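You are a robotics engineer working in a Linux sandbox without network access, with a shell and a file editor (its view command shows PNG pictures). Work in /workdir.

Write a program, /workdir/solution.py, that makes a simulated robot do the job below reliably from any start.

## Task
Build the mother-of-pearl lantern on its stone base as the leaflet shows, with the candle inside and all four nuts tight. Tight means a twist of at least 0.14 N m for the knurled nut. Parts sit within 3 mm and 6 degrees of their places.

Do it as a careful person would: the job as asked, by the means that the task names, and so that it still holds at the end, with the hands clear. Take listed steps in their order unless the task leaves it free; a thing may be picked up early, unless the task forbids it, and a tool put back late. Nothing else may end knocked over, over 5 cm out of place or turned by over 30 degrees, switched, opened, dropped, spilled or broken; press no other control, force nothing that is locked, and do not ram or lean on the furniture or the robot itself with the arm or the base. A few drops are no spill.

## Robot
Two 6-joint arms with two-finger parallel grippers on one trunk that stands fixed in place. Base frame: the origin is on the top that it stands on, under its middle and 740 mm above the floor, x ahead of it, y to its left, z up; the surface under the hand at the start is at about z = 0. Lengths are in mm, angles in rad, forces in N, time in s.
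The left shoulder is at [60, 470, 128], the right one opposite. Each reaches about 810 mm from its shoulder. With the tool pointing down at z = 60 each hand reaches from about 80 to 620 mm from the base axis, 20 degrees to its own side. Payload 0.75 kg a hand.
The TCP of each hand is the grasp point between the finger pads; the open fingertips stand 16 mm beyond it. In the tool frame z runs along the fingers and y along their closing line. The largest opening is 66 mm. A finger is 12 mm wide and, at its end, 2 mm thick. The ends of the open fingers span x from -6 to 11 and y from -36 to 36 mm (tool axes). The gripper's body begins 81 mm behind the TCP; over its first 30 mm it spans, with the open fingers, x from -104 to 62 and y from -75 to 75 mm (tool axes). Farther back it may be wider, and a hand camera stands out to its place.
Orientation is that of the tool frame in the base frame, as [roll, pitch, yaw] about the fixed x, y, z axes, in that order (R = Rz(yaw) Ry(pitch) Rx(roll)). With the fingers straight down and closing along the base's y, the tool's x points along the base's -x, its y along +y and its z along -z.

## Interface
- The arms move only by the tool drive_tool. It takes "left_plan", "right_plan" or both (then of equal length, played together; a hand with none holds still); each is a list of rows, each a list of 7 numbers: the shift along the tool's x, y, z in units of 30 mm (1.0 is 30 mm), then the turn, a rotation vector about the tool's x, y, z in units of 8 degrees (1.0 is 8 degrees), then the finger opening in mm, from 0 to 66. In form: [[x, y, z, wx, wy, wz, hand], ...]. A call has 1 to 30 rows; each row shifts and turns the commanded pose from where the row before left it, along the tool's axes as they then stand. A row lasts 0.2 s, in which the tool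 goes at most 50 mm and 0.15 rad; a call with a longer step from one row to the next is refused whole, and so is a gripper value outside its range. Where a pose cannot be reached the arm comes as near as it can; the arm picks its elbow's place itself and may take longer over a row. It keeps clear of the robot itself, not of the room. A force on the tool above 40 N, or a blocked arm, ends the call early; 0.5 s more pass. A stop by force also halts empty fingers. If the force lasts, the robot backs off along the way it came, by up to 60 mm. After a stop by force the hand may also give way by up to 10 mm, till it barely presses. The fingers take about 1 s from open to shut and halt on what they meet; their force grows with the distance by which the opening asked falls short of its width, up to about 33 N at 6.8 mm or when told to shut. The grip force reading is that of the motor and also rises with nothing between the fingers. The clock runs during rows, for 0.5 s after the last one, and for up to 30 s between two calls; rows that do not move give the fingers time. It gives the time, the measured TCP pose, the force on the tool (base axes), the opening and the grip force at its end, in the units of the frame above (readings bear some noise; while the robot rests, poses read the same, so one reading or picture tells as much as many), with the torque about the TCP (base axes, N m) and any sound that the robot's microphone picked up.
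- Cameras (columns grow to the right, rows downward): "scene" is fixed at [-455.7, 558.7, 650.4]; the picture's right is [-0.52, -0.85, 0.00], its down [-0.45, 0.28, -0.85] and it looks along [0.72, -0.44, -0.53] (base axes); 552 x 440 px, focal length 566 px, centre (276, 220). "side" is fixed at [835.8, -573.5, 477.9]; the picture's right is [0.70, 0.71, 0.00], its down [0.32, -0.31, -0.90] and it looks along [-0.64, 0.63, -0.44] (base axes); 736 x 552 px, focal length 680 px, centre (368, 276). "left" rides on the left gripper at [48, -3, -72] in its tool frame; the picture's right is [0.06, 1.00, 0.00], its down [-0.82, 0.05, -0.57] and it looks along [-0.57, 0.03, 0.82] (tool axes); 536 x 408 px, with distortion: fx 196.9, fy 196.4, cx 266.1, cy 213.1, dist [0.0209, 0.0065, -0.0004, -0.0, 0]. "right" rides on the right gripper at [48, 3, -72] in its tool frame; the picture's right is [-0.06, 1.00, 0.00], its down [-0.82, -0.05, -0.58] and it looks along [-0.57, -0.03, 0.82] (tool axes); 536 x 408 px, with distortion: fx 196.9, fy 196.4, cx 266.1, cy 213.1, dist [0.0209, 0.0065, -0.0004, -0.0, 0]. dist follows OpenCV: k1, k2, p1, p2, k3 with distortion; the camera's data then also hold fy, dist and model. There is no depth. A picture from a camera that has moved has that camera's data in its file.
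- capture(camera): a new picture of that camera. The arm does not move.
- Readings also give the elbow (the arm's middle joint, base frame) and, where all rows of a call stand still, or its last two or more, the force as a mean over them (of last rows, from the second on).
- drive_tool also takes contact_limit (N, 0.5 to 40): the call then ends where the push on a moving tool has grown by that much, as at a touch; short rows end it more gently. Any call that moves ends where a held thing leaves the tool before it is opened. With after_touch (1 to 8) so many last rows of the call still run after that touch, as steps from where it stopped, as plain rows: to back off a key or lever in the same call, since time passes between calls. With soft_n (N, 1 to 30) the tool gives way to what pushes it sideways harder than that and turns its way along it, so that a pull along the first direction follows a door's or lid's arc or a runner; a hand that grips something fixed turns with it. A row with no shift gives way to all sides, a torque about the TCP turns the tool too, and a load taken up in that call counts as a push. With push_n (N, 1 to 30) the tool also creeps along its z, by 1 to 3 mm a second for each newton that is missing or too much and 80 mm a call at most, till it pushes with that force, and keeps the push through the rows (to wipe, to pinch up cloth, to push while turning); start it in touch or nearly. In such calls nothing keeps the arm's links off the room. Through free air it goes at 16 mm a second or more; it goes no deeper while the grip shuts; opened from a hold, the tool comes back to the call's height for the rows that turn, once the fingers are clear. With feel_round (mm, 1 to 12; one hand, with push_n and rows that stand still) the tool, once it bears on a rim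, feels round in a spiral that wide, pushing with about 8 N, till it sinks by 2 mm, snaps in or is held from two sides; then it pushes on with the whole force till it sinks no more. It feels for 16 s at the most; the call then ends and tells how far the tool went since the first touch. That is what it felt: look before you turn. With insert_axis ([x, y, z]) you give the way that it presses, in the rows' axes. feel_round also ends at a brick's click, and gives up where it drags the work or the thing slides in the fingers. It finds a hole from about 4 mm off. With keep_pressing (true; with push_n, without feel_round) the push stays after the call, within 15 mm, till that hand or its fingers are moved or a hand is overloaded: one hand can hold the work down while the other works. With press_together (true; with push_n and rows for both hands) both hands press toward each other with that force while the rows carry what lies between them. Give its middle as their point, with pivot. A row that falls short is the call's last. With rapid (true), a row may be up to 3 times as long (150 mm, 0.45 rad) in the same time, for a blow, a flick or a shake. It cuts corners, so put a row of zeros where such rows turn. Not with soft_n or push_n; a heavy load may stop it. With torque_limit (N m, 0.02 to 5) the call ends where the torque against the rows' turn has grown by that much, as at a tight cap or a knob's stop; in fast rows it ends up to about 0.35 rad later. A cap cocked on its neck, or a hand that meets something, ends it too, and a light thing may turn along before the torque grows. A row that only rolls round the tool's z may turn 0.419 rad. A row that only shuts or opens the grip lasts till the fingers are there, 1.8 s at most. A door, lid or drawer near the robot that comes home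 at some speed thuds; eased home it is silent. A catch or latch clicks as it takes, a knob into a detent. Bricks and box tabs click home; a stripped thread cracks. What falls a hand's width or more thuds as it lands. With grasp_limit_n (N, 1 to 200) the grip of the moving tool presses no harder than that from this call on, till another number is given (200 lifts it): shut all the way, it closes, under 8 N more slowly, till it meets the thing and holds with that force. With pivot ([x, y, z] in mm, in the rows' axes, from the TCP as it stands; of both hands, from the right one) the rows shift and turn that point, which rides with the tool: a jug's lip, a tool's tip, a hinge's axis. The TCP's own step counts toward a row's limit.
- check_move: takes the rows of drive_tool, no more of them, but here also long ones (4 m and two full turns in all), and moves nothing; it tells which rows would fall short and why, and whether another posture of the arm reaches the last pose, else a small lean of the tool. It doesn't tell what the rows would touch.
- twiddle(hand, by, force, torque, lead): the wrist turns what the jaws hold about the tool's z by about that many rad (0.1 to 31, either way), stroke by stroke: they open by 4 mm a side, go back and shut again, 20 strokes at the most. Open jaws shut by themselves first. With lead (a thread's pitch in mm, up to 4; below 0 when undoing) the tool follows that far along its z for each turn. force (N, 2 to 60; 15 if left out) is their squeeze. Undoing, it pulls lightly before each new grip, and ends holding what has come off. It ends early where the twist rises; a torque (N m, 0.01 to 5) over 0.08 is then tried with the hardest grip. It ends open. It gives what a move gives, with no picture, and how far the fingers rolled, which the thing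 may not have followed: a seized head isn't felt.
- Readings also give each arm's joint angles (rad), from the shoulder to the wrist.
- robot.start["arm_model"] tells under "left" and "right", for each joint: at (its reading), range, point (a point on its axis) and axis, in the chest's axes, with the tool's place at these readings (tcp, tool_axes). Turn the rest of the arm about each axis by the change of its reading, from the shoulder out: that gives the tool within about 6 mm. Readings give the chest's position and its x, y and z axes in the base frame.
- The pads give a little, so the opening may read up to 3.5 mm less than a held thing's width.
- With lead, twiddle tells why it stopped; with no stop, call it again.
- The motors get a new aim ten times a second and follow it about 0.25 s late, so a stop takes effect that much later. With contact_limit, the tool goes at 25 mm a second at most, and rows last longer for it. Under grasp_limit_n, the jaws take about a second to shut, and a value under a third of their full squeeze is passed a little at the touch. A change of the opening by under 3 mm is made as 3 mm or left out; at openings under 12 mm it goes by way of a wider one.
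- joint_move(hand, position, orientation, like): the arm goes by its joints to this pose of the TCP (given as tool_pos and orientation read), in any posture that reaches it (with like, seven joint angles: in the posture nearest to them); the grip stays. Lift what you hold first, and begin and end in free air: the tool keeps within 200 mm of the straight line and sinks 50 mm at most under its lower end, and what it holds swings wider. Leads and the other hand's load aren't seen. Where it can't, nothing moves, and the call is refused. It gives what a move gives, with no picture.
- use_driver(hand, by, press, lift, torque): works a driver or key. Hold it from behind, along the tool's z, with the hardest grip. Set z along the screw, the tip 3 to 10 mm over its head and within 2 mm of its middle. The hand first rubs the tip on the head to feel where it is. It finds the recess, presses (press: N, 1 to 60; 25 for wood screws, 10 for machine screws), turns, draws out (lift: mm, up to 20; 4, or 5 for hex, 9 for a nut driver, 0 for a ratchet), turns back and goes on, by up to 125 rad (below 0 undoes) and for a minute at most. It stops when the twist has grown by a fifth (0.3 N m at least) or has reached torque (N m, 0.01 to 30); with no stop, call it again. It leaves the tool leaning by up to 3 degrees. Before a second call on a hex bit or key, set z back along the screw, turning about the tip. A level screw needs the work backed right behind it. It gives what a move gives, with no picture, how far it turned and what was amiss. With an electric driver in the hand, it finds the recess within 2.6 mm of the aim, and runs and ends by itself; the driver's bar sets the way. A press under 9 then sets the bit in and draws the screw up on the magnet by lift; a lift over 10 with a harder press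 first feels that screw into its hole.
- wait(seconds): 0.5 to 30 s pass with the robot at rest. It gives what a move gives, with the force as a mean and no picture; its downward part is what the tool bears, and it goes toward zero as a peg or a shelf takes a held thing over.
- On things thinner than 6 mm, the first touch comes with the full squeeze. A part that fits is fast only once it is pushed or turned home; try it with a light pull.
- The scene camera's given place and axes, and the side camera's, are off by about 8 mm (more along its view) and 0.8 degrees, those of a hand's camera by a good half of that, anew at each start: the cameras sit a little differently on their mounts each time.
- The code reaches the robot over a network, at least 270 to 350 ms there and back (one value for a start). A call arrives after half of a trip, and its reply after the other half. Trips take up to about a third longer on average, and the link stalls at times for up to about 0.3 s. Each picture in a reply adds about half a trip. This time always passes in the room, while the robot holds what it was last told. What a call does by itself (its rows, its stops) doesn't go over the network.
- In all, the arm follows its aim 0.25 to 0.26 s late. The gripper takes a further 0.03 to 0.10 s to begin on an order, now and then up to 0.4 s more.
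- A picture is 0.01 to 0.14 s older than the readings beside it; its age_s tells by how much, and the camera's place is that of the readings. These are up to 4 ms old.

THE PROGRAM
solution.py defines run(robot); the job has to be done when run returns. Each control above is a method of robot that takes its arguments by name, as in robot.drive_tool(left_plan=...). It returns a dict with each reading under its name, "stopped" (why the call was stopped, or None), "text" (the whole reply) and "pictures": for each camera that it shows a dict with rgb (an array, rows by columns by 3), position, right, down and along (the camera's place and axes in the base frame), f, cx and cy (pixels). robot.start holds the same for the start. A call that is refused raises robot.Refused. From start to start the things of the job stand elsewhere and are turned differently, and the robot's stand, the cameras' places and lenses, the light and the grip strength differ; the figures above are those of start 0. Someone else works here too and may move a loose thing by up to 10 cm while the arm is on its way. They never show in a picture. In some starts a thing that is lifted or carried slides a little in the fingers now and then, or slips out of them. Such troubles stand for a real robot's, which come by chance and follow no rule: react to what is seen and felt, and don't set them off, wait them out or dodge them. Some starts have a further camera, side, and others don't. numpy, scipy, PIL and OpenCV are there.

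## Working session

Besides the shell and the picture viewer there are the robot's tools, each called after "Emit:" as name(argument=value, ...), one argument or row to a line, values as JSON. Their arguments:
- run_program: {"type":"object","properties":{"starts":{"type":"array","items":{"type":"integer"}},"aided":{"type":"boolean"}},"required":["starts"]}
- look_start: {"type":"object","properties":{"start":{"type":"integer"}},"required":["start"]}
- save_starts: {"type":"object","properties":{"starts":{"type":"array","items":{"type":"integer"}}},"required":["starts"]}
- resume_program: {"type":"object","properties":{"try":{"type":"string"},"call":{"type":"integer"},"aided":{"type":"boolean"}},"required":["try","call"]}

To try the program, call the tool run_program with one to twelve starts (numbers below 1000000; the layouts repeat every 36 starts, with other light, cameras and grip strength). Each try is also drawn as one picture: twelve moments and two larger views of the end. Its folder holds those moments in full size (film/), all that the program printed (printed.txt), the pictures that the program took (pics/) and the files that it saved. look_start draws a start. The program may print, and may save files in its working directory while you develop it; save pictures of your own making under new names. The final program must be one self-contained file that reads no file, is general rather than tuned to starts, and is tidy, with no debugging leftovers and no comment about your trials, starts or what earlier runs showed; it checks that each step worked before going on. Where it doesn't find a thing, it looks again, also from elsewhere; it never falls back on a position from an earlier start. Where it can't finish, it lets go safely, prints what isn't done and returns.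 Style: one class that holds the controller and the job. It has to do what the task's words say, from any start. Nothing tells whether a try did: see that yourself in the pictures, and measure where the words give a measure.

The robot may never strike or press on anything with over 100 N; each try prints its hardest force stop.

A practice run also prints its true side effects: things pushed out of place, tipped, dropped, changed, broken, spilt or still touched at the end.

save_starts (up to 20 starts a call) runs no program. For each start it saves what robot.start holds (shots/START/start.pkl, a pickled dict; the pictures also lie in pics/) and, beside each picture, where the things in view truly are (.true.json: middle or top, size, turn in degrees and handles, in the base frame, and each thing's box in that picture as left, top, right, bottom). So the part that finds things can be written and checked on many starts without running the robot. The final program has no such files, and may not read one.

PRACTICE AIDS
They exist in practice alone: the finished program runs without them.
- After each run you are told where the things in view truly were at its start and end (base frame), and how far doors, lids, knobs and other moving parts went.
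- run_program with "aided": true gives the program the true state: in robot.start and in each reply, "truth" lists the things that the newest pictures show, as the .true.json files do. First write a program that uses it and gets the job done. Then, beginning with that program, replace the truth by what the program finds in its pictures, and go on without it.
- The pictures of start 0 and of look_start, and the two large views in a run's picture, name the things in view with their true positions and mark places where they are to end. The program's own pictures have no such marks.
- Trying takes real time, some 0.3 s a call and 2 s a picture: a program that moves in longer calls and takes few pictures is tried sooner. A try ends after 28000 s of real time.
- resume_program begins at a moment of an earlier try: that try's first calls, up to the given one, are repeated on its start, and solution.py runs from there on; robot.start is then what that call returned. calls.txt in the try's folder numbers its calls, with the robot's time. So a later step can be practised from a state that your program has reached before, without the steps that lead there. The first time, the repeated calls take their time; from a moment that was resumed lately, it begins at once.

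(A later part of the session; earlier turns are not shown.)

Emit:
run_program(
  starts=[227,228,229,230,231,232,233,234,235,236,237,238],
)

```text
start 227: the program ran to its end; ended at 2576 s after 1358 calls; force stops 0; side effects: none; picture: runs/033_start227/film.png
truly, at the start (base frame, mm): candle cup middle [102.0, 339.0, 10.0], turned 84.0 degrees; pillar candle middle [530.0, 155.0, 20.0], turned -123.0 degrees; corner post middle [41.0, 240.0, 64.0], turned -53.0 degrees; corner post middle [74.0, 197.0, 64.0], turned -53.0 degrees; corner post middle [106.0, 154.0, 64.0], turned -53.0 degrees; corner post middle [138.0, 110.0, 64.0], turned -53.0 degrees; carved panel middle [334.0, 260.0, 25.0], turned 7.0 degrees; carved panel middle [340.0, 215.0, 25.0], turned 7.0 degrees; carved panel middle [346.0, 169.0, 25.0], turned 7.0 degrees; carved panel middle [352.0, 123.0, 25.0], turned 7.0 degrees; shell pane middle [300.0, -217.0, 34.0], turned 2.0 degrees; shell pane middle [301.0, -263.0, 34.0], turned 2.0 degrees; shell pane middle [303.0, -309.0, 34.0], turned 2.0 degrees; shell pane middle [305.0, -355.0, 34.0], turned 2.0 degrees; top frame middle [306.0, -508.0, 19.0], turned -67.0 degrees; copper cowl middle [333.0, 390.0, 26.0], turned -94.0 degrees
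truly, at the end (base frame, mm): candle cup middle [278.0, -58.0, 40.0], turned 37.0 degrees; pillar candle middle [279.0, -59.0, 54.0], turned 101.0 degrees; corner post middle [232.0, -101.0, 83.0], turned -91.0 degrees; corner post middle [320.0, -103.0, 83.0], turned 176.0 degrees; corner post middle [323.0, -15.0, 83.0], turned -91.0 degrees; corner post middle [235.0, -13.0, 83.0], turned -92.0 degrees; carved panel middle [279.0, -14.0, 56.0], turned 179.0 degrees; carved panel middle [233.0, -56.0, 56.0], turned 89.0 degrees; carved panel middle [277.0, -101.0, 56.0], turned -2.0 degrees; carved panel middle [322.0, -58.0, 56.0], turned -91.0 degrees; shell pane middle [279.0, -13.0, 105.0], turned -1.0 degrees; shell pane middle [276.0, -102.0, 105.0], turned -1.0 degrees; shell pane middle [322.0, -58.0, 105.0], turned 89.0 degrees; shell pane middle [233.0, -56.0, 105.0], turned 89.0 degrees; top frame middle [278.0, -57.0, 140.0], turned -1.0 degrees; copper cowl middle [278.0, -57.0, 162.0], turned -141.0 degrees
 12.4, 4.6] twist -0.03 
1328   tight at 0.8, twist 0.250 base (275.2 -60.7 0.0 | 0.0 0.0 -1.5)
1329 TAKE cowl 1 left tilt 12 [333. 387.   0.] seat None q [-0.32 -0.16  2.42  0.07  0.66 -0.06] cost 0.0 drop 0
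1335 confirm 0.6758073120462574 0.6758073120462574
1337 take miss [ 0.6 -0.7  0.2] [-0.2 -0.1  0.1] share 0.62
1338 gripped 16.8 of 18.4 25.6
1340 held (-1.4 0.0 -1.6 | -0.1 -0.2 -0.0) share 0.56
1340 LEAVE cowl 1 left tilt 12 [276. -61. 138.] seat 0 q [-1.21  0.68  0.71  0.09  1.54 -0.12] cost 0.5 drop 0
1346   to 12.4: (0.7 -0.9 10.2 | -0.1 0.1 -0.2) share 0.51 (0.0 0.0 0.0 | -0.0 -0.3 -0.0)
1348   to 2.4: (0.7 -1.5 4.9 | -0.3 -0.0 -0.3) share 0.56 (0.0 0.0 0.1 | -0.0 -0.2 -0.0)
1350   to -2.0: (0.8 -1.1 4.3 | -0.2 -0.3 -0.2) share 0.54 (-0.0 0.0 0.1 | -0.1 -0.1 0.0)
1352   wiggle -2.0: (-0.4 -0.6 0.3 | -0.3 0.2 -0.4) share 0.53 (0.1 -0.0 0.1 | -0.1 -0.2 -0.0)
1355 left (-0.3 -0.6 -0.0 | -0.1 -0.0 -0.1) share 0.59
The lantern is built and its nuts are tight.
calls 1358 cpu 142

start 228: the program ran to its end; ended at 2634 s after 1349 calls; force stops 0; side effects: none; picture: runs/033_start228/film.png
truly, at the start (base frame, mm): candle cup middle [327.0, 513.0, 10.0], turned -45.0 degrees; pillar candle middle [326.0, 613.0, 20.0], turned 119.0 degrees; corner post middle [241.0, 389.0, 64.0], turned -109.0 degrees; corner post middle [224.0, 338.0, 64.0], turned -109.0 degrees; corner post middle [206.0, 287.0, 64.0], turned -109.0 degrees; corner post middle [189.0, 236.0, 64.0], turned -109.0 degrees; carved panel middle [340.0, 404.0, 25.0], turned 1.0 degrees; carved panel middle [340.0, 358.0, 25.0], turned 1.0 degrees; carved panel middle [341.0, 312.0, 25.0], turned 1.0 degrees; carved panel middle [342.0, 266.0, 25.0], turned 1.0 degrees; shell pane middle [374.0, -34.0, 34.0], turned -7.0 degrees; shell pane middle [369.0, -79.0, 34.0], turned -7.0 degrees; shell pane middle [363.0, -125.0, 34.0], turned -7.0 degrees; shell pane middle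 [358.0, -171.0, 34.0], turned -7.0 degrees; top frame middle [210.0, -288.0, 19.0], turned -77.0 degrees; copper cowl middle [566.0, 521.0, 26.0], turned 82.0 degrees
truly, at the end (base frame, mm): candle cup middle [321.0, 116.0, 40.0], turned -155.0 degrees; pillar candle middle [320.0, 116.0, 54.0], turned -7.0 degrees; corner post middle [367.0, 159.0, 83.0], turned -91.0 degrees; corner post middle [279.0, 161.0, 83.0], turned -92.0 degrees; corner post middle [277.0, 73.0, 83.0], turned -91.0 degrees; corner post middle [365.0, 71.0, 83.0], turned -93.0 degrees; carved panel middle [324.0, 160.0, 56.0], turned -1.0 degrees; carved panel middle [278.0, 117.0, 56.0], turned -92.0 degrees; carved panel middle [366.0, 114.0, 56.0], turned -92.0 degrees; carved panel middle [321.0, 72.0, 56.0], turned -1.0 degrees; shell pane middle [366.0, 116.0, 105.0], turned -92.0 degrees; shell pane middle [321.0, 72.0, 105.0], turned -1.0 degrees; shell pane middle [324.0, 159.0, 105.0], turned -1.0 degrees; shell pane middle [278.0, 117.0, 105.0], turned 89.0 degrees; top frame middle [322.0, 115.0, 140.0], turned 88.0 degrees; copper cowl middle [322.0, 115.0, 162.0], turned 36.0 degrees
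13 
1321   roll -2.09 -> -2.100 20.3 [-5.9, 6.5, -9.6] twist 0.11 
1323   roll -2.70 -> -2.695 36.4 [-1.2, 1.7, -3.0] twist 0.02 
1324   tight at 0.4, twist 0.215 base (315.9 119.3 0.0 | 0.0 0.0 -1.5)
1325 TAKE cowl 1 left tilt 0 [558. 523.   0.] seat None q [ 0.12  0.59  1.3  -0.04  1.22  0.12] cost 0.0 drop 0
1329 confirm 0.8021766151799401 0.8021766151799401
1331 take miss [0.3 0.7 0.8] [-0.   0.3  0.2] share 0.71
1332 gripped 16.9 of 18.4 22.2
1334 held (-0.4 0.0 -1.0 | 0.2 -0.1 0.1) share 0.73
1334 LEAVE cowl 1 left tilt -0 [317. 119. 138.] seat 0 q [-0.93  0.27  1.36 -0.03  1.49 -0.11] cost 0.0 drop 0
1340   to 12.4: (-0.6 -0.4 11.3 | -0.1 0.0 0.1) share 0.63 (0.0 0.0 0.0 | -0.0 -0.1 0.0)
1342   to 2.4: (-0.2 -0.6 1.6 | -0.0 -0.0 0.1) share 0.61 (0.1 0.0 -0.0 | -0.0 -0.1 0.0)
1344   to -2.0: (-0.3 -0.5 -0.3 | -0.0 0.1 0.0) share 0.59 (0.1 0.0 0.0 | 0.0 -0.3 0.0)
1347 left (-0.2 -0.5 -0.5 | -0.1 0.2 -0.1) share 0.69
The lantern is built and its nuts are tight.
calls 1349 cpu 141

start 229: the program ran to its end; ended at 2700 s after 1361 calls; force stops 0; side effects: none; picture: runs/033_start229/film.png
truly, at the start (base frame, mm): candle cup middle [61.0, 155.0, 10.0], turned 61.0 degrees; pillar candle middle [412.0, 470.0, 20.0], turned -2.0 degrees; corner post middle [261.0, 347.0, 64.0], turned -92.0 degrees; corner post middle [259.0, 293.0, 64.0], turned -92.0 degrees; corner post middle [257.0, 239.0, 64.0], turned -92.0 degrees; corner post middle [255.0, 185.0, 64.0], turned -92.0 degrees; carved panel middle [376.0, 311.0, 25.0], turned 4.0 degrees; carved panel middle [379.0, 265.0, 25.0], turned 4.0 degrees; carved panel middle [382.0, 219.0, 25.0], turned 4.0 degrees; carved panel middle [385.0, 173.0, 25.0], turned 4.0 degrees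; shell pane middle [394.0, -174.0, 34.0], turned -17.0 degrees; shell pane middle [381.0, -218.0, 34.0], turned -17.0 degrees; shell pane middle [368.0, -262.0, 34.0], turned -17.0 degrees; shell pane middle [354.0, -306.0, 34.0], turned -17.0 degrees; top frame middle [320.0, -420.0, 19.0], turned -90.0 degrees; copper cowl middle [259.0, 439.0, 26.0], turned 94.0 degrees
truly, at the end (base frame, mm): candle cup middle [333.0, 6.0, 40.0], turned 66.0 degrees; pillar candle middle [333.0, 7.0, 54.0], turned -87.0 degrees; corner post middle [285.0, 45.0, 83.0], turned -83.0 degrees; corner post middle [294.0, -42.0, 83.0], turned -174.0 degrees; corner post middle [382.0, -34.0, 83.0], turned -175.0 degrees; corner post middle [373.0, 54.0, 83.0], turned -84.0 degrees; carved panel middle [330.0, 50.0, 56.0], turned 6.0 degrees; carved panel middle [290.0, 2.0, 56.0], turned -84.0 degrees; carved panel middle [377.0, 10.0, 56.0], turned -84.0 degrees; carved panel middle [338.0, -38.0, 56.0], turned -174.0 degrees; shell pane middle [377.0, 11.0, 105.0], turned 96.0 degrees; shell pane middle [329.0, 50.0, 105.0], turned 6.0 degrees; shell pane middle [338.0, -38.0, 105.0], turned 5.0 degrees; shell pane middle [289.0, 1.0, 105.0], turned 96.0 degrees; top frame middle [334.0, 6.0, 140.0], turned 6.0 degrees; copper cowl middle [333.0, 5.0, 162.0], turned -6.0 degrees
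 0.28 
1334   roll -2.67 -> -2.690 20.5 [-7.7, 9.3, -0.4] twist 0.27 
1336   roll -2.70 -> -2.695 35.6 [-7.2, 10.3, -5.3] twist -0.07 
1337   tight at 0.4, twist 0.296 base (334.4 3.2 0.0 | 0.0 0.0 5.3)
1338 TAKE cowl 1 left tilt 12 [261. 439.   0.] seat None q [-0.34 -0.38  2.62  0.26  0.84 -1.24] cost 0.3 drop 0
1341 confirm 0.671919758364757 0.671919758364757
1343 take miss [-0.1 -0.3 -0.2] [-0.1  0.2  0.1] share 0.51
1344 gripped 16.8 of 18.4 25.7
1346 held (0.1 0.1 -0.4 | 0.1 0.2 -0.1) share 0.58
1346 LEAVE cowl 1 left tilt 12 [335.   4. 138.] seat 0 q [-1.04  0.5   1.01  0.03  1.44 -0.03] cost 0.0 drop 0
1351   to 12.4: (-0.6 -0.2 11.8 | 0.2 0.4 -0.0) share 0.57 (0.0 0.0 0.1 | 0.0 -0.1 -0.1)
1353   to 2.4: (-0.1 -1.1 1.1 | 0.1 0.2 -0.3) share 0.59 (0.0 0.0 0.1 | 0.0 0.1 -0.1)
1355   to -2.0: (0.6 -1.2 -0.2 | 0.0 -0.3 -0.3) share 0.58 (0.0 0.1 0.1 | -0.0 0.1 -0.2)
1358 left (0.4 -1.2 -0.4 | -0.1 0.0 -0.1) share 0.59
The lantern is built and its nuts are tight.
calls 1361 cpu 140

start 230: the program ran to its end; ended at 2358 s after 1225 calls; force stops 0; side effects: none; picture: runs/033_start230/film.png
truly, at the start (base frame, mm): candle cup middle [299.0, 341.0, 10.0], turned -5.0 degrees; pillar candle middle [408.0, 36.0, 20.0], turned -4.0 degrees; corner post middle [180.0, 182.0, 64.0], turned -106.0 degrees; corner post middle [165.0, 130.0, 64.0], turned -106.0 degrees; corner post middle [150.0, 78.0, 64.0], turned -106.0 degrees; corner post middle [135.0, 27.0, 64.0], turned -106.0 degrees; carved panel middle [293.0, 170.0, 25.0], turned 6.0 degrees; carved panel middle [298.0, 125.0, 25.0], turned 6.0 degrees; carved panel middle [303.0, 79.0, 25.0], turned 6.0 degrees; carved panel middle [309.0, 33.0, 25.0], turned 6.0 degrees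; shell pane middle [376.0, -219.0, 34.0], turned 5.0 degrees; shell pane middle [380.0, -265.0, 34.0], turned 5.0 degrees; shell pane middle [383.0, -311.0, 34.0], turned 5.0 degrees; shell pane middle [387.0, -356.0, 34.0], turned 5.0 degrees; top frame middle [317.0, -528.0, 19.0], turned -68.0 degrees; copper cowl middle [451.0, 250.0, 26.0], turned -166.0 degrees
truly, at the end (base frame, mm): candle cup middle [327.0, -101.0, 40.0], turned -42.0 degrees; pillar candle middle [328.0, -102.0, 54.0], turned -25.0 degrees; corner post middle [376.0, -62.0, 83.0], turned -96.0 degrees; corner post middle [289.0, -53.0, 83.0], turned -96.0 degrees; corner post middle [366.0, -150.0, 83.0], turned 173.0 degrees; corner post middle [279.0, -140.0, 83.0], turned 173.0 degrees; carved panel middle [333.0, -58.0, 56.0], turned -6.0 degrees; carved panel middle [371.0, -106.0, 56.0], turned 84.0 degrees; carved panel middle [284.0, -96.0, 56.0], turned 84.0 degrees; carved panel middle [323.0, -145.0, 56.0], turned -7.0 degrees; shell pane middle [332.0, -58.0, 105.0], turned -6.0 degrees; shell pane middle [322.0, -145.0, 105.0], turned -6.0 degrees; shell pane middle [371.0, -106.0, 105.0], turned 84.0 degrees; shell pane middle [284.0, -96.0, 105.0], turned 84.0 degrees; top frame middle [328.0, -102.0, 140.0], turned -6.0 degrees; copper cowl middle [327.0, -103.0, 162.0], turned 98.0 degrees
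| -0.1 0.1 -0.0) share 0.66 (-0.0 -0.0 0.1 | -0.0 0.1 0.0)
1196   to -1.5: (0.3 -0.2 -0.7 | -0.1 0.1 -0.1) share 0.67 (-0.0 -0.0 0.1 | -0.0 0.0 -0.0)
1199 left (0.2 -0.5 0.0 | 0.0 0.0 0.0) share 0.68
1199 TAKE cowl 1 right tilt 0 [ 99. -60.   0.] seat None q [ 1.47  0.32  1.76 -0.02  1.09 -0.13] cost 0.0 drop 0
1206 confirm 0.7049296577129656 0.7049296577129656
1208 take miss [0.9 0.4 0.1] [-0.1  0.3 -0. ] share 0.65
1209 gripped 17.0 of 18.4 20.9
1211 held (-1.4 0.0 -1.6 | -0.1 -0.2 0.0) share 0.65
1211 LEAVE cowl 1 right tilt -0 [329. -99. 138.] seat 0 q [ 0.94  0.35  1.24 -0.02  1.58 -0.04] cost 0.0 drop 0
1216   to 12.4: (-0.4 -0.1 12.1 | 0.2 0.7 -0.1) share 0.64 (0.2 0.0 -0.1 | 0.0 -0.3 0.0)
1218   to 2.4: (-0.7 0.0 2.2 | 0.2 0.8 -0.1) share 0.64 (0.4 -0.0 -0.1 | 0.0 -0.5 0.0)
1220   to -2.0: (-0.9 0.0 -0.4 | 0.1 0.5 -0.1) share 0.58 (0.5 -0.0 -0.3 | -0.0 -0.4 0.0)
1223 left (-0.9 0.1 -0.4 | 0.0 0.1 -0.0) share 0.57
The lantern is built and its nuts are tight.
calls 1225 cpu 119

start 231: the program ran to its end; ended at 2240 s after 1110 calls; force stops 0; side effects: none; picture: runs/033_start231/film.png
truly, at the start (base frame, mm): candle cup middle [258.0, 400.0, 10.0], turned 51.0 degrees; pillar candle middle [492.0, 359.0, 20.0], turned -39.0 degrees; corner post middle [281.0, 302.0, 64.0], turned -104.0 degrees; corner post middle [268.0, 250.0, 64.0], turned -104.0 degrees; corner post middle [255.0, 197.0, 64.0], turned -104.0 degrees; corner post middle [243.0, 145.0, 64.0], turned -104.0 degrees; carved panel middle [386.0, 278.0, 25.0], turned 0.0 degrees; carved panel middle [386.0, 232.0, 25.0], turned 0.0 degrees; carved panel middle [387.0, 186.0, 25.0], turned 0.0 degrees; carved panel middle [387.0, 140.0, 25.0], turned 0.0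 degrees; shell pane middle [357.0, -130.0, 34.0], turned 14.0 degrees; shell pane middle [368.0, -174.0, 34.0], turned 14.0 degrees; shell pane middle [380.0, -219.0, 34.0], turned 14.0 degrees; shell pane middle [391.0, -263.0, 34.0], turned 14.0 degrees; top frame middle [360.0, -437.0, 19.0], turned -68.0 degrees; copper cowl middle [356.0, 443.0, 26.0], turned 152.0 degrees
truly, at the end (base frame, mm): candle cup middle [344.0, 5.0, 40.0], turned -17.0 degrees; pillar candle middle [344.0, 6.0, 54.0], turned -122.0 degrees; corner post middle [306.0, 55.0, 83.0], turned -98.0 degrees; corner post middle [394.0, 43.0, 83.0], turned 172.0 degrees; corner post middle [295.0, -33.0, 83.0], turned 172.0 degrees; corner post middle [382.0, -45.0, 83.0], turned -100.0 degrees; carved panel middle [351.0, 49.0, 56.0], turned -7.0 degrees; carved panel middle [301.0, 12.0, 56.0], turned -98.0 degrees; carved panel middle [388.0, -1.0, 56.0], turned -98.0 degrees; carved panel middle [338.0, -39.0, 56.0], turned 172.0 degrees; shell pane middle [388.0, -2.0, 105.0], turned 82.0 degrees; shell pane middle [338.0, -38.0, 105.0], turned -8.0 degrees; shell pane middle [300.0, 11.0, 105.0], turned 83.0 degrees; top frame middle [345.0, 6.0, 140.0], turned -8.0 degrees; copper cowl middle [346.0, 5.0, 162.0], turned 99.0 degrees; knurled nut middle [294.0, -33.0, 155.0], turned 31.0 degrees
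081   roll -1.82 -> -1.841 20.6 [10.8, 11.3, 8.1] twist 0.31 
1083   roll -2.70 -> -2.691 35.5 [-0.5, -0.6, -1.5] twist -0.06 
1084   tight at 0.6, twist 0.301 base (344.8 5.8 0.0 | 0.0 0.0 -7.7)
1085 TAKE cowl 1 left tilt 12 [356. 445.   0.] seat None q [-0.08 -0.13  2.38 -0.03  0.69 -0.18] cost 0.0 drop 0
1091 confirm 0.7387504997984613 0.7387504997984613
1093 take miss [-0.7 -0.6  0.1] [ 0.2 -0.1  0.2] share 0.64
1094 gripped 16.6 of 18.4 31.7
1096 held (0.4 -0.2 0.1 | -0.2 0.5 -0.0) share 0.64
1096 LEAVE cowl 1 left tilt 12 [346.   7. 138.] seat 0 q [-1.    0.52  0.98 -0.04  1.44 -0.17] cost 0.0 drop 0
1101   to 12.4: (0.2 -0.9 12.0 | -0.0 -0.0 -0.2) share 0.58 (-0.0 -0.0 0.0 | -0.0 0.0 -0.0)
1103   to 2.4: (0.2 0.4 4.4 | -0.2 -0.4 0.1) share 0.59 (-0.0 -0.0 0.1 | -0.0 0.0 -0.0)
1105   to -2.0: (1.1 0.4 0.1 | -0.0 -0.3 0.2) share 0.59 (0.0 -0.0 0.1 | 0.0 -0.2 -0.0)
1108 left (1.1 0.5 -0.3 | -0.0 -0.1 -0.0) share 0.61
The lantern is built and its nuts are tight.
calls 1110 cpu 118

start 232: the program ran to its end; ended at 3026 s after 1539 calls; force stops 0; side effects: none; picture: runs/033_start232/film.png
truly, at the start (base frame, mm): candle cup middle [199.0, 422.0, 10.0], turned -23.0 degrees; pillar candle middle [38.0, 133.0, 20.0], turned -26.0 degrees; corner post middle [293.0, 335.0, 64.0], turned -91.0 degrees; corner post middle [293.0, 281.0, 64.0], turned -91.0 degrees; corner post middle [292.0, 227.0, 64.0], turned -91.0 degrees; corner post middle [292.0, 173.0, 64.0], turned -91.0 degrees; carved panel middle [403.0, 349.0, 25.0], turned -3.0 degrees; carved panel middle [400.0, 303.0, 25.0], turned -3.0 degrees; carved panel middle [397.0, 257.0, 25.0], turned -3.0 degrees; carved panel middle [394.0, 211.0, 25.0], turned -3.0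 degrees; shell pane middle [412.0, -148.0, 34.0], turned -33.0 degrees; shell pane middle [387.0, -187.0, 34.0], turned -33.0 degrees; shell pane middle [362.0, -225.0, 34.0], turned -33.0 degrees; shell pane middle [337.0, -264.0, 34.0], turned -33.0 degrees; top frame middle [319.0, -449.0, 19.0], turned -100.0 degrees; copper cowl middle [401.0, 467.0, 26.0], turned 43.0 degrees
truly, at the end (base frame, mm): candle cup middle [333.0, -6.0, 40.0], turned -101.0 degrees; pillar candle middle [333.0, -5.0, 54.0], turned -44.0 degrees; corner post middle [291.0, 40.0, 83.0], turned -92.0 degrees; corner post middle [287.0, -48.0, 83.0], turned 177.0 degrees; corner post middle [375.0, -53.0, 83.0], turned 176.0 degrees; corner post middle [379.0, 35.0, 83.0], turned -3.0 degrees; carved panel middle [336.0, 38.0, 56.0], turned -3.0 degrees; carved panel middle [289.0, -3.0, 56.0], turned -93.0 degrees; carved panel middle [377.0, -8.0, 56.0], turned -93.0 degrees; carved panel middle [332.0, -50.0, 56.0], turned 177.0 degrees; shell pane middle [336.0, 38.0, 105.0], turned 177.0 degrees; shell pane middle [378.0, -8.0, 105.0], turned 87.0 degrees; shell pane middle [331.0, -50.0, 105.0], turned -3.0 degrees; top frame middle [334.0, -7.0, 140.0], turned -3.0 degrees; copper cowl middle [334.0, -7.0, 162.0], turned -20.0 degrees; knurled nut middle [379.0, 35.0, 155.0], turned 70.0 degrees
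  0.] seat None q [ 0.    0.01  2.23 -0.03  0.7   0.01] cost 0.0 drop 0
1513 confirm 0.6914295507685032 0.6914295507685032
1515 take miss [1.2 0.5 2.3] [0.1 0.9 0.1] share 0.63
1517 take miss [-0.6 -0.5 -1.1] [-0.  -0.4 -0.3] share 0.64
1518 gripped 16.8 of 18.4 22.3
1520 held (0.3 -0.2 2.0 | -0.4 0.9 0.1) share 0.57
1520 LEAVE cowl 1 left tilt 13 [337.  -5. 138.] seat 0 q [-1.03  0.53  0.95 -0.05  1.44  0.07] cost 0.0 drop 0
1526   to 12.4: (-0.2 -1.3 11.0 | -0.2 0.4 -0.3) share 0.58 (-0.0 -0.1 0.1 | -0.1 0.0 0.0)
1528   to 12.4: (0.0 0.2 12.4 | -0.1 -0.3 0.1) share 0.55 (-0.0 -0.0 0.0 | -0.0 0.0 0.0)
1530   to 2.4: (-0.5 -0.1 7.2 | 0.1 -0.2 -0.1) share 0.57 (0.0 -0.1 -0.0 | -0.1 -0.0 0.1)
1532   wiggle 2.4: (0.4 -0.1 0.3 | -0.2 -0.1 0.1) share 0.57 (-0.0 -0.1 -0.0 | -0.1 0.3 0.0)
1534   to -2.0: (0.3 0.8 -0.0 | 0.0 -0.4 0.1) share 0.57 (-0.0 -0.1 -0.0 | -0.1 0.3 -0.0)
1537 left (0.0 0.9 -0.4 | -0.0 0.1 -0.0) share 0.60
The lantern is built and its nuts are tight.
calls 1539 cpu 166

start 233: the program ran to its end; ended at 2238 s after 1059 calls; force stops 0; side effects: none; picture: runs/033_start233/film.png
truly, at the start (base frame, mm): candle cup middle [259.0, 407.0, 10.0], turned -163.0 degrees; pillar candle middle [112.0, 168.0, 20.0], turned -26.0 degrees; corner post middle [290.0, 306.0, 64.0], turned -96.0 degrees; corner post middle [285.0, 253.0, 64.0], turned -96.0 degrees; corner post middle [280.0, 199.0, 64.0], turned -96.0 degrees; corner post middle [274.0, 145.0, 64.0], turned -96.0 degrees; carved panel middle [387.0, 267.0, 25.0], turned 10.0 degrees; carved panel middle [395.0, 221.0, 25.0], turned 10.0 degrees; carved panel middle [403.0, 176.0, 25.0], turned 10.0 degrees; carved panel middle [410.0, 130.0, 25.0], turned 10.0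 degrees; shell pane middle [356.0, -124.0, 34.0], turned -3.0 degrees; shell pane middle [353.0, -170.0, 34.0], turned -3.0 degrees; shell pane middle [350.0, -216.0, 34.0], turned -3.0 degrees; shell pane middle [348.0, -262.0, 34.0], turned -3.0 degrees; top frame middle [395.0, -449.0, 19.0], turned -53.0 degrees; copper cowl middle [547.0, 402.0, 26.0], turned 152.0 degrees
truly, at the end (base frame, mm): candle cup middle [323.0, -5.0, 40.0], turned 120.0 degrees; pillar candle middle [323.0, -5.0, 54.0], turned -44.0 degrees; corner post middle [281.0, 41.0, 83.0], turned -93.0 degrees; corner post middle [276.0, -47.0, 83.0], turned 178.0 degrees; corner post middle [364.0, -51.0, 83.0], turned 176.0 degrees; corner post middle [369.0, 37.0, 83.0], turned -3.0 degrees; carved panel middle [325.0, 39.0, 56.0], turned -2.0 degrees; carved panel middle [279.0, -3.0, 56.0], turned -93.0 degrees; carved panel middle [366.0, -7.0, 56.0], turned -93.0 degrees; carved panel middle [321.0, -49.0, 56.0], turned 177.0 degrees; shell pane middle [325.0, 39.0, 105.0], turned -2.0 degrees; shell pane middle [367.0, -7.0, 105.0], turned 87.0 degrees; shell pane middle [320.0, -48.0, 105.0], turned -3.0 degrees; shell pane middle [278.0, -3.0, 105.0], turned 87.0 degrees; top frame middle [323.0, -5.0, 140.0], turned -3.0 degrees; copper cowl middle [322.0, -5.0, 162.0], turned 89.0 degrees
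  roll -0.04 -> -0.065 20.7 [-8.1, 10.2, -3.3] twist 0.34 
1034   roll -2.70 -> -2.688 35.7 [1.3, -2.2, 1.0] twist -0.04 
1035   tight at 0.4, twist 0.293 base (325.6 -8.0 0.0 | 0.0 0.0 -3.5)
1036 TAKE cowl 1 left tilt 12 [555. 395.   0.] seat None q [-0.16  0.46  1.56  0.05  0.96 -0.15] cost 0.0 drop 0
1039 confirm 0.7399030631538556 0.7399030631538556
1041 take miss [-0.9  0.1 -0.4] [ 0.  0. -0.] share 0.60
1042 gripped 16.7 of 18.4 33.2
1044 held (0.6 -0.1 -0.4 | -0.0 0.2 -0.0) share 0.51
1044 LEAVE cowl 1 left tilt 12 [326.  -8. 138.] seat 0 q [-1.05  0.53  0.95 -0.    1.48  0.08] cost 0.0 drop 0
1049   to 12.4: (0.3 -0.4 15.6 | -0.1 -0.1 -0.1) share 0.57 (-0.0 -0.0 0.1 | -0.0 -0.0 -0.0)
1051   to 2.4: (0.1 -0.5 2.2 | -0.1 0.1 -0.2) share 0.57 (-0.0 -0.0 0.0 | -0.0 0.1 -0.0)
1053   to -2.0: (0.6 -0.5 -0.1 | -0.1 -0.1 -0.2) share 0.58 (-0.0 -0.0 0.1 | -0.0 0.2 -0.0)
1056 left (0.5 -0.4 -0.3 | -0.0 0.0 -0.2) share 0.60
The lantern is built and its nuts are tight.
calls 1059 cpu 120

start 234: the program ran to its end; ended at 2409 s after 1192 calls; force stops 0; side effects: none; picture: runs/033_start234/film.png
truly, at the start (base frame, mm): candle cup middle [491.0, 417.0, 10.0], turned 124.0 degrees; pillar candle middle [157.0, 227.0, 20.0], turned -122.0 degrees; corner post middle [258.0, 462.0, 64.0], turned -81.0 degrees; corner post middle [267.0, 409.0, 64.0], turned -81.0 degrees; corner post middle [276.0, 356.0, 64.0], turned -81.0 degrees; corner post middle [285.0, 303.0, 64.0], turned -81.0 degrees; carved panel middle [380.0, 404.0, 25.0], turned 0.0 degrees; carved panel middle [380.0, 358.0, 25.0], turned 0.0 degrees; carved panel middle [380.0, 312.0, 25.0], turned 0.0 degrees; carved panel middle [380.0, 266.0, 25.0], turned 0.0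 degrees; shell pane middle [387.0, -16.0, 34.0], turned 0.0 degrees; shell pane middle [387.0, -62.0, 34.0], turned 0.0 degrees; shell pane middle [387.0, -108.0, 34.0], turned 0.0 degrees; shell pane middle [388.0, -154.0, 34.0], turned 0.0 degrees; top frame middle [243.0, -347.0, 19.0], turned -71.0 degrees; copper cowl middle [379.0, 516.0, 26.0], turned 30.0 degrees
truly, at the end (base frame, mm): candle cup middle [327.0, 103.0, 40.0], turned 50.0 degrees; corner post middle [370.0, 148.0, 83.0], turned -86.0 degrees; corner post middle [286.0, 57.0, 83.0], turned -176.0 degrees; corner post middle [373.0, 60.0, 83.0], turned 180.0 degrees; corner post middle [282.0, 144.0, 83.0], turned 1.0 degrees; carved panel middle [372.0, 104.0, 56.0], turned -87.0 degrees; carved panel middle [284.0, 101.0, 56.0], turned -88.0 degrees; carved panel middle [326.0, 146.0, 56.0], turned 2.0 degrees; carved panel middle [330.0, 59.0, 56.0], turned 2.0 degrees; shell pane middle [284.0, 101.0, 105.0], turned -88.0 degrees; shell pane middle [372.0, 104.0, 105.0], turned -87.0 degrees; shell pane middle [330.0, 59.0, 105.0], turned 2.0 degrees; shell pane middle [326.0, 145.0, 105.0], turned 2.0 degrees; top frame middle [327.0, 103.0, 140.0], turned 92.0 degrees; copper cowl middle [327.0, 103.0, 162.0], turned -28.0 degrees; knurled nut middle [373.0, 60.0, 155.0], turned -18.0 degrees
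t 0.30 
1164   roll -2.55 -> -2.567 20.5 [4.2, -4.8, 1.0] twist 0.30 
1166   roll -2.70 -> -2.695 35.5 [10.3, -13.7, 5.8] twist 0.02 
1167   tight at 0.7, twist 0.292 base (328.2 102.1 0.0 | 0.0 0.0 2.2)
1168 TAKE cowl 1 left tilt 0 [380. 515.   0.] seat None q [0.14 0.07 2.13 0.01 0.95 0.05] cost 0.0 drop 0
1172 confirm 0.7670692634934717 0.7670692634934717
1174 take miss [-0.3  0.7  0.2] [0.  0.2 0.1] share 0.73
1175 gripped 16.7 of 18.4 25.0
1177 held (-0.5 -0.0 -1.3 | -0.1 0.0 0.1) share 0.70
1177 LEAVE cowl 1 left tilt 0 [328. 103. 138.] seat 0 q [-0.94  0.33  1.27  0.    1.54 -0.02] cost 0.0 drop 0
1183   to 12.4: (-0.8 -0.1 12.9 | -0.0 0.1 -0.0) share 0.59 (0.0 -0.0 -0.0 | -0.0 -0.1 -0.0)
1185   to 2.4: (-0.8 0.0 2.2 | 0.0 0.2 -0.6) share 0.60 (0.1 -0.0 -0.0 | -0.0 -0.1 -0.1)
1187   to -2.0: (-0.2 0.0 -0.2 | 0.0 -0.1 -0.5) share 0.63 (0.1 0.0 0.0 | -0.0 0.0 -0.1)
1190 left (-0.2 0.1 -0.5 | -0.1 0.0 0.1) share 0.69
The lantern is built and its nuts are tight.
calls 1192 cpu 130

start 235: the program ran to its end; ended at 2386 s after 1144 calls; force stops 0; side effects: none; picture: runs/033_start235/film.png
truly, at the start (base frame, mm): candle cup middle [70.0, 241.0, 10.0], turned 143.0 degrees; pillar candle middle [302.0, 343.0, 20.0], turned 169.0 degrees; corner post middle [286.0, 226.0, 64.0], turned -95.0 degrees; corner post middle [281.0, 172.0, 64.0], turned -95.0 degrees; corner post middle [277.0, 118.0, 64.0], turned -95.0 degrees; corner post middle [272.0, 64.0, 64.0], turned -95.0 degrees; carved panel middle [383.0, 200.0, 25.0], turned 12.0 degrees; carved panel middle [392.0, 155.0, 25.0], turned 12.0 degrees; carved panel middle [402.0, 110.0, 25.0], turned 12.0 degrees; carved panel middle [411.0, 65.0, 25.0], turned 12.0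 degrees; shell pane middle [285.0, -244.0, 34.0], turned -5.0 degrees; shell pane middle [281.0, -290.0, 34.0], turned -5.0 degrees; shell pane middle [278.0, -336.0, 34.0], turned -5.0 degrees; shell pane middle [274.0, -382.0, 34.0], turned -5.0 degrees; top frame middle [281.0, -533.0, 19.0], turned -96.0 degrees; copper cowl middle [609.0, 174.0, 26.0], turned -71.0 degrees
truly, at the end (base frame, mm): candle cup middle [326.0, -109.0, 40.0], turned 156.0 degrees; pillar candle middle [325.0, -110.0, 54.0], turned 108.0 degrees; corner post middle [371.0, -67.0, 83.0], turned -92.0 degrees; corner post middle [283.0, -62.0, 83.0], turned -92.0 degrees; corner post middle [279.0, -150.0, 83.0], turned 178.0 degrees; corner post middle [367.0, -154.0, 83.0], turned 177.0 degrees; carved panel middle [324.0, -152.0, 56.0], turned 178.0 degrees; carved panel middle [328.0, -64.0, 56.0], turned 177.0 degrees; carved panel middle [281.0, -106.0, 56.0], turned -93.0 degrees; shell pane middle [327.0, -64.0, 105.0], turned -3.0 degrees; shell pane middle [323.0, -153.0, 105.0], turned -3.0 degrees; shell pane middle [370.0, -110.0, 105.0], turned 87.0 degrees; shell pane middle [281.0, -106.0, 105.0], turned 87.0 degrees; top frame middle [325.0, -108.0, 140.0], turned -3.0 degrees; copper cowl middle [325.0, -108.0, 162.0], turned -134.0 degrees; knurled nut middle [371.0, -67.0, 155.0], turned -73.0 degrees
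.0 0.3 -0.0) share 0.73 (-0.0 -0.0 -0.1 | -0.0 0.1 -0.0)
1115   to -1.5: (-0.6 -1.0 0.0 | 0.0 0.2 -0.0) share 0.71 (-0.1 -0.0 -0.0 | -0.0 0.0 -0.0)
1118 left (-0.6 -1.1 0.0 | 0.0 0.0 -0.0) share 0.74
1118 TAKE cowl 1 right tilt 0 [179. -20.   0.] seat None q [1.29 0.47 1.51 0.02 1.18 0.02] cost 0.0 drop 0
1125 confirm 0.6393692741510444 0.6393692741510444
1127 take miss [-0.3  0.3 -1. ] [-0.1 -0.2 -0.4] share 0.56
1128 gripped 16.6 of 18.4 33.2
1130 held (-0.3 -0.2 0.8 | -0.2 0.8 -0.0) share 0.63
1130 LEAVE cowl 1 right tilt 1 [ 326. -107.  138.] seat 0 q [ 0.92  0.3   1.3   0.02  1.54 -0.06] cost 0.0 drop 0
1135   to 12.4: (-0.5 0.1 12.9 | 0.0 -0.2 -0.1) share 0.47 (-0.1 -0.0 0.1 | -0.0 0.2 -0.1)
1137   to 2.4: (0.1 0.0 2.1 | 0.0 0.3 -0.1) share 0.40 (0.2 -0.0 0.3 | -0.0 -0.2 -0.1)
1139   to -2.0: (-0.7 0.4 -0.2 | 0.2 0.6 -0.2) share 0.34 (0.0 -0.1 0.1 | 0.0 -0.8 -0.2)
1142 left (-0.5 0.6 -0.4 | 0.1 0.3 -0.0) share 0.42
The lantern is built and its nuts are tight.
calls 1144 cpu 136

start 236: the program ran to its end; ended at 2341 s after 1245 calls; force stops 0; side effects: none; picture: runs/033_start236/film.png
truly, at the start (base frame, mm): candle cup middle [230.0, 409.0, 10.0], turned -156.0 degrees; pillar candle middle [506.0, 274.0, 20.0], turned -133.0 degrees; corner post middle [201.0, 258.0, 64.0], turned -111.0 degrees; corner post middle [182.0, 207.0, 64.0], turned -111.0 degrees; corner post middle [163.0, 157.0, 64.0], turned -111.0 degrees; corner post middle [144.0, 106.0, 64.0], turned -111.0 degrees; carved panel middle [349.0, 274.0, 25.0], turned 2.0 degrees; carved panel middle [351.0, 229.0, 25.0], turned 2.0 degrees; carved panel middle [353.0, 183.0, 25.0], turned 2.0 degrees; carved panel middle [355.0, 137.0, 25.0], turned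 2.0 degrees; shell pane middle [341.0, -163.0, 34.0], turned 19.0 degrees; shell pane middle [356.0, -206.0, 34.0], turned 19.0 degrees; shell pane middle [371.0, -250.0, 34.0], turned 19.0 degrees; shell pane middle [386.0, -293.0, 34.0], turned 19.0 degrees; top frame middle [248.0, -436.0, 19.0], turned -77.0 degrees; copper cowl middle [341.0, 370.0, 26.0], turned -55.0 degrees
truly, at the end (base frame, mm): candle cup middle [327.0, 1.0, 40.0], turned 114.0 degrees; pillar candle middle [327.0, 2.0, 54.0], turned 166.0 degrees; corner post middle [371.0, 45.0, 83.0], turned 179.0 degrees; corner post middle [369.0, -44.0, 83.0], turned -91.0 degrees; corner post middle [283.0, 46.0, 83.0], turned 1.0 degrees; corner post middle [281.0, -42.0, 83.0], turned -91.0 degrees; carved panel middle [327.0, 46.0, 56.0], turned -1.0 degrees; carved panel middle [282.0, 2.0, 56.0], turned -91.0 degrees; carved panel middle [370.0, 1.0, 56.0], turned -91.0 degrees; carved panel middle [326.0, -43.0, 56.0], turned 179.0 degrees; shell pane middle [327.0, 46.0, 105.0], turned -1.0 degrees; shell pane middle [370.0, 1.0, 105.0], turned 89.0 degrees; shell pane middle [325.0, -43.0, 105.0], turned -1.0 degrees; shell pane middle [282.0, 2.0, 105.0], turned 89.0 degrees; top frame middle [326.0, 2.0, 140.0], turned -1.0 degrees; copper cowl middle [327.0, 2.0, 162.0], turned -100.0 degrees
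 twist 0.273 base (323.4 4.2 0.0 | 0.0 0.0 -0.6)
1219 TAKE cowl 1 left tilt 12 [336. 371.   0.] seat None q [-0.35 -0.15  2.41 -0.    0.64 -0.14] cost 0.0 drop 0
1222 confirm 0.674014256853067 0.674014256853067
1224 take miss [-2.2 -1.   1.2] [-0.   0.3  0.1] share 0.59
1226 take miss [ 1.1 -0.4  0.6] [-0.   0.2  0.2] share 0.57
1227 gripped 16.5 of 18.4 28.8
1229 held (-1.5 -0.0 -0.4 | -0.1 0.2 0.1) share 0.56
1229 LEAVE cowl 1 left tilt 12 [324.   4. 138.] seat 0 q [-1.05  0.47  1.07 -0.03  1.35 -0.02] cost 0.0 drop 0
1234   to 12.4: (0.3 0.4 15.5 | -0.0 -0.2 0.2) share 0.54 (-0.0 0.0 -0.1 | 0.1 -0.0 -0.0)
1236   to 2.4: (0.3 0.4 7.8 | 0.1 -0.1 -0.1) share 0.54 (-0.0 0.0 0.1 | 0.1 0.0 -0.0)
1238   wiggle 2.4: (0.2 -1.0 2.2 | -0.2 0.1 -0.0) share 0.53 (-0.0 -0.0 0.0 | 0.0 -0.0 0.0)
1240   to -2.0: (0.8 0.5 -0.2 | -0.2 -0.1 0.2) share 0.54 (0.0 -0.0 -0.0 | 0.0 -0.0 0.0)
1243 left (0.6 0.7 -0.3 | -0.0 -0.1 0.0) share 0.57
The lantern is built and its nuts are tight.
calls 1245 cpu 113

start 237: the program ran to its end; ended at 2480 s after 1356 calls; force stops 0; side effects: none; picture: runs/033_start237/film.png
truly, at the start (base frame, mm): candle cup middle [155.0, 279.0, 10.0], turned 53.0 degrees; pillar candle middle [538.0, 355.0, 20.0], turned -162.0 degrees; corner post middle [275.0, 286.0, 64.0], turned -91.0 degrees; corner post middle [273.0, 232.0, 64.0], turned -91.0 degrees; corner post middle [272.0, 178.0, 64.0], turned -91.0 degrees; corner post middle [271.0, 124.0, 64.0], turned -91.0 degrees; carved panel middle [380.0, 279.0, 25.0], turned 0.0 degrees; carved panel middle [380.0, 233.0, 25.0], turned 0.0 degrees; carved panel middle [381.0, 187.0, 25.0], turned 0.0 degrees; carved panel middle [381.0, 141.0, 25.0], turned 0.0 degrees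; shell pane middle [310.0, -132.0, 34.0], turned 2.0 degrees; shell pane middle [312.0, -178.0, 34.0], turned 2.0 degrees; shell pane middle [313.0, -224.0, 34.0], turned 2.0 degrees; shell pane middle [315.0, -270.0, 34.0], turned 2.0 degrees; top frame middle [424.0, -444.0, 19.0], turned -93.0 degrees; copper cowl middle [317.0, 488.0, 26.0], turned 31.0 degrees
truly, at the end (base frame, mm): pillar candle middle [329.0, 8.0, 54.0], turned 104.0 degrees; corner post middle [376.0, 48.0, 83.0], turned -94.0 degrees; corner post middle [369.0, -39.0, 83.0], turned 176.0 degrees; corner post middle [281.0, -33.0, 83.0], turned -94.0 degrees; carved panel middle [332.0, 52.0, 56.0], turned -4.0 degrees; carved panel middle [285.0, 12.0, 56.0], turned -94.0 degrees; carved panel middle [373.0, 5.0, 56.0], turned -94.0 degrees; carved panel middle [326.0, -36.0, 56.0], turned 176.0 degrees; shell pane middle [332.0, 51.0, 105.0], turned -4.0 degrees; shell pane middle [372.0, 4.0, 105.0], turned 86.0 degrees; shell pane middle [325.0, -36.0, 105.0], turned -4.0 degrees; shell pane middle [285.0, 11.0, 105.0], turned 85.0 degrees; top frame middle [329.0, 8.0, 140.0], turned -5.0 degrees; copper cowl middle [330.0, 7.0, 162.0], turned -33.0 degrees; knurled nut middle [376.0, 48.0, 155.0], turned 41.0 degrees; knurled nut middle [288.0, 55.0, 155.0], turned 72.0 degrees
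at None q [ 0.1  -0.23  2.49 -0.05  0.72  0.05] cost 0.0 drop 0
1330 confirm 0.6749459148751534 0.6749459148751534
1332 take miss [-6.1  1.8 -3.8] [ 0.1 -0.5  0.2] share 0.61
1334 take miss [-0.3 -0.3  0.5] [-0.1 -0.   0. ] share 0.56
1335 gripped 16.8 of 18.4 28.0
1337 held (-0.3 -0.1 -0.4 | -0.3 0.1 0.2) share 0.57
1337 LEAVE cowl 1 left tilt 12 [334.   8. 138.] seat 0 q [-1.01  0.49  1.03 -0.05  1.46  0.05] cost 0.0 drop 0
1343   to 12.4: (0.3 -1.6 13.4 | -0.3 -0.2 -0.1) share 0.55 (-0.1 -0.0 0.1 | -0.0 0.0 0.0)
1345   to 12.4: (-1.4 -0.5 10.4 | -0.0 0.5 -0.1) share 0.55 (-0.0 -0.0 0.0 | -0.0 -0.0 -0.0)
1347   to 12.4: (0.7 0.1 12.5 | -0.1 -0.3 -0.1) share 0.55 (-0.0 -0.0 0.1 | -0.0 0.0 -0.0)
1349   to 2.4: (0.5 0.2 4.0 | -0.0 -0.3 -0.1) share 0.54 (0.0 -0.0 -0.0 | -0.1 0.0 -0.0)
1351   to -2.0: (1.1 0.3 -0.3 | 0.0 -0.0 -0.0) share 0.54 (0.1 -0.0 -0.0 | 0.0 -0.3 -0.0)
1354 left (1.1 0.4 -0.1 | -0.1 0.0 0.3) share 0.55
The lantern is built and its nuts are tight.
calls 1356 cpu 128

start 238: the program ran to its end; ended at 2716 s after 1396 calls; force stops 1, the hardest at 40 N; side effects: none; picture: runs/033_start238/film.png
truly, at the start (base frame, mm): candle cup middle [144.0, 249.0, 10.0], turned 139.0 degrees; pillar candle middle [184.0, 68.0, 20.0], turned 36.0 degrees; corner post middle [256.0, 295.0, 64.0], turned -87.0 degrees; corner post middle [259.0, 241.0, 64.0], turned -87.0 degrees; corner post middle [262.0, 187.0, 64.0], turned -87.0 degrees; corner post middle [265.0, 134.0, 64.0], turned -87.0 degrees; carved panel middle [368.0, 282.0, 25.0], turned 0.0 degrees; carved panel middle [369.0, 236.0, 25.0], turned 0.0 degrees; carved panel middle [369.0, 190.0, 25.0], turned 0.0 degrees; carved panel middle [369.0, 144.0,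 25.0], turned 0.0 degrees; shell pane middle [353.0, -175.0, 34.0], turned -3.0 degrees; shell pane middle [350.0, -221.0, 34.0], turned -3.0 degrees; shell pane middle [348.0, -267.0, 34.0], turned -3.0 degrees; shell pane middle [345.0, -313.0, 34.0], turned -3.0 degrees; top frame middle [260.0, -490.0, 19.0], turned -85.0 degrees; copper cowl middle [605.0, 222.0, 26.0], turned 86.0 degrees
truly, at the end (base frame, mm): candle cup middle [326.0, -64.0, 40.0], turned 123.0 degrees; pillar candle middle [325.0, -64.0, 54.0], turned 63.0 degrees; corner post middle [282.0, -107.0, 83.0], turned 90.0 degrees; corner post middle [369.0, -109.0, 83.0], turned 177.0 degrees; corner post middle [371.0, -21.0, 83.0], turned -91.0 degrees; corner post middle [284.0, -19.0, 83.0], turned -91.0 degrees; carved panel middle [283.0, -64.0, 56.0], turned 88.0 degrees; carved panel middle [327.0, -20.0, 56.0], turned 179.0 degrees; carved panel middle [325.0, -108.0, 56.0], turned 179.0 degrees; carved panel middle [370.0, -65.0, 56.0], turned -91.0 degrees; shell pane middle [327.0, -20.0, 105.0], turned -1.0 degrees; shell pane middle [325.0, -108.0, 105.0], turned -1.0 degrees; shell pane middle [371.0, -65.0, 105.0], turned 89.0 degrees; shell pane middle [283.0, -64.0, 105.0], turned 88.0 degrees; top frame middle [327.0, -64.0, 140.0], turned -1.0 degrees; copper cowl middle [326.0, -64.0, 162.0], turned 54.0 degrees
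0.6] [ 0.3 -0.   0. ] share 0.52
1370 take miss [-2.  -0.2  0.3] [-0.1 -0.1  0.5] share 0.55
1372 take miss [-1.6 -0.9  0.1] [0.1 0.  0.2] share 0.53
1373 gripped 16.6 of 18.4 30.9
1375 held (1.9 -0.0 -0.4 | -0.0 -2.9 0.0) share 0.54
1375 LEAVE cowl 1 left tilt 21 [328. -67. 138.] seat 0 q [-1.11  0.64  0.8   0.02  1.36 -0.04] cost 0.0 drop 0
1380   to 12.4: (-1.2 0.7 10.9 | 0.4 1.2 -0.3) share 0.48 (0.2 0.0 -0.2 | 0.0 -0.8 0.0)
1382   to 12.4: (-0.7 -1.1 11.7 | -0.3 -0.0 0.2) share 0.47 (-0.0 0.0 -0.0 | 0.0 0.0 0.0)
1384   to 12.4: (1.7 -0.8 13.8 | 0.0 -0.5 -0.1) share 0.49 (-0.0 0.0 0.1 | 0.1 0.1 -0.0)
1386   to 12.4: (0.1 -0.3 11.8 | 0.2 0.2 -0.1) share 0.47 (0.0 0.0 -0.0 | -0.0 -0.1 -0.0)
1388   to 2.4: (0.4 -1.3 2.3 | -0.3 -0.1 -0.1) share 0.52 (-0.0 0.0 -0.1 | 0.0 0.1 -0.1)
1390   to -2.0: (-0.9 -0.4 0.6 | -0.0 -0.1 -0.1) share 0.48 (0.0 -0.0 -0.1 | 0.0 0.1 -0.0)
1393 left (-1.0 -0.4 0.1 | -0.1 0.0 -0.1) share 0.58
The lantern is built and its nuts are tight.
calls 1396 cpu 154
```

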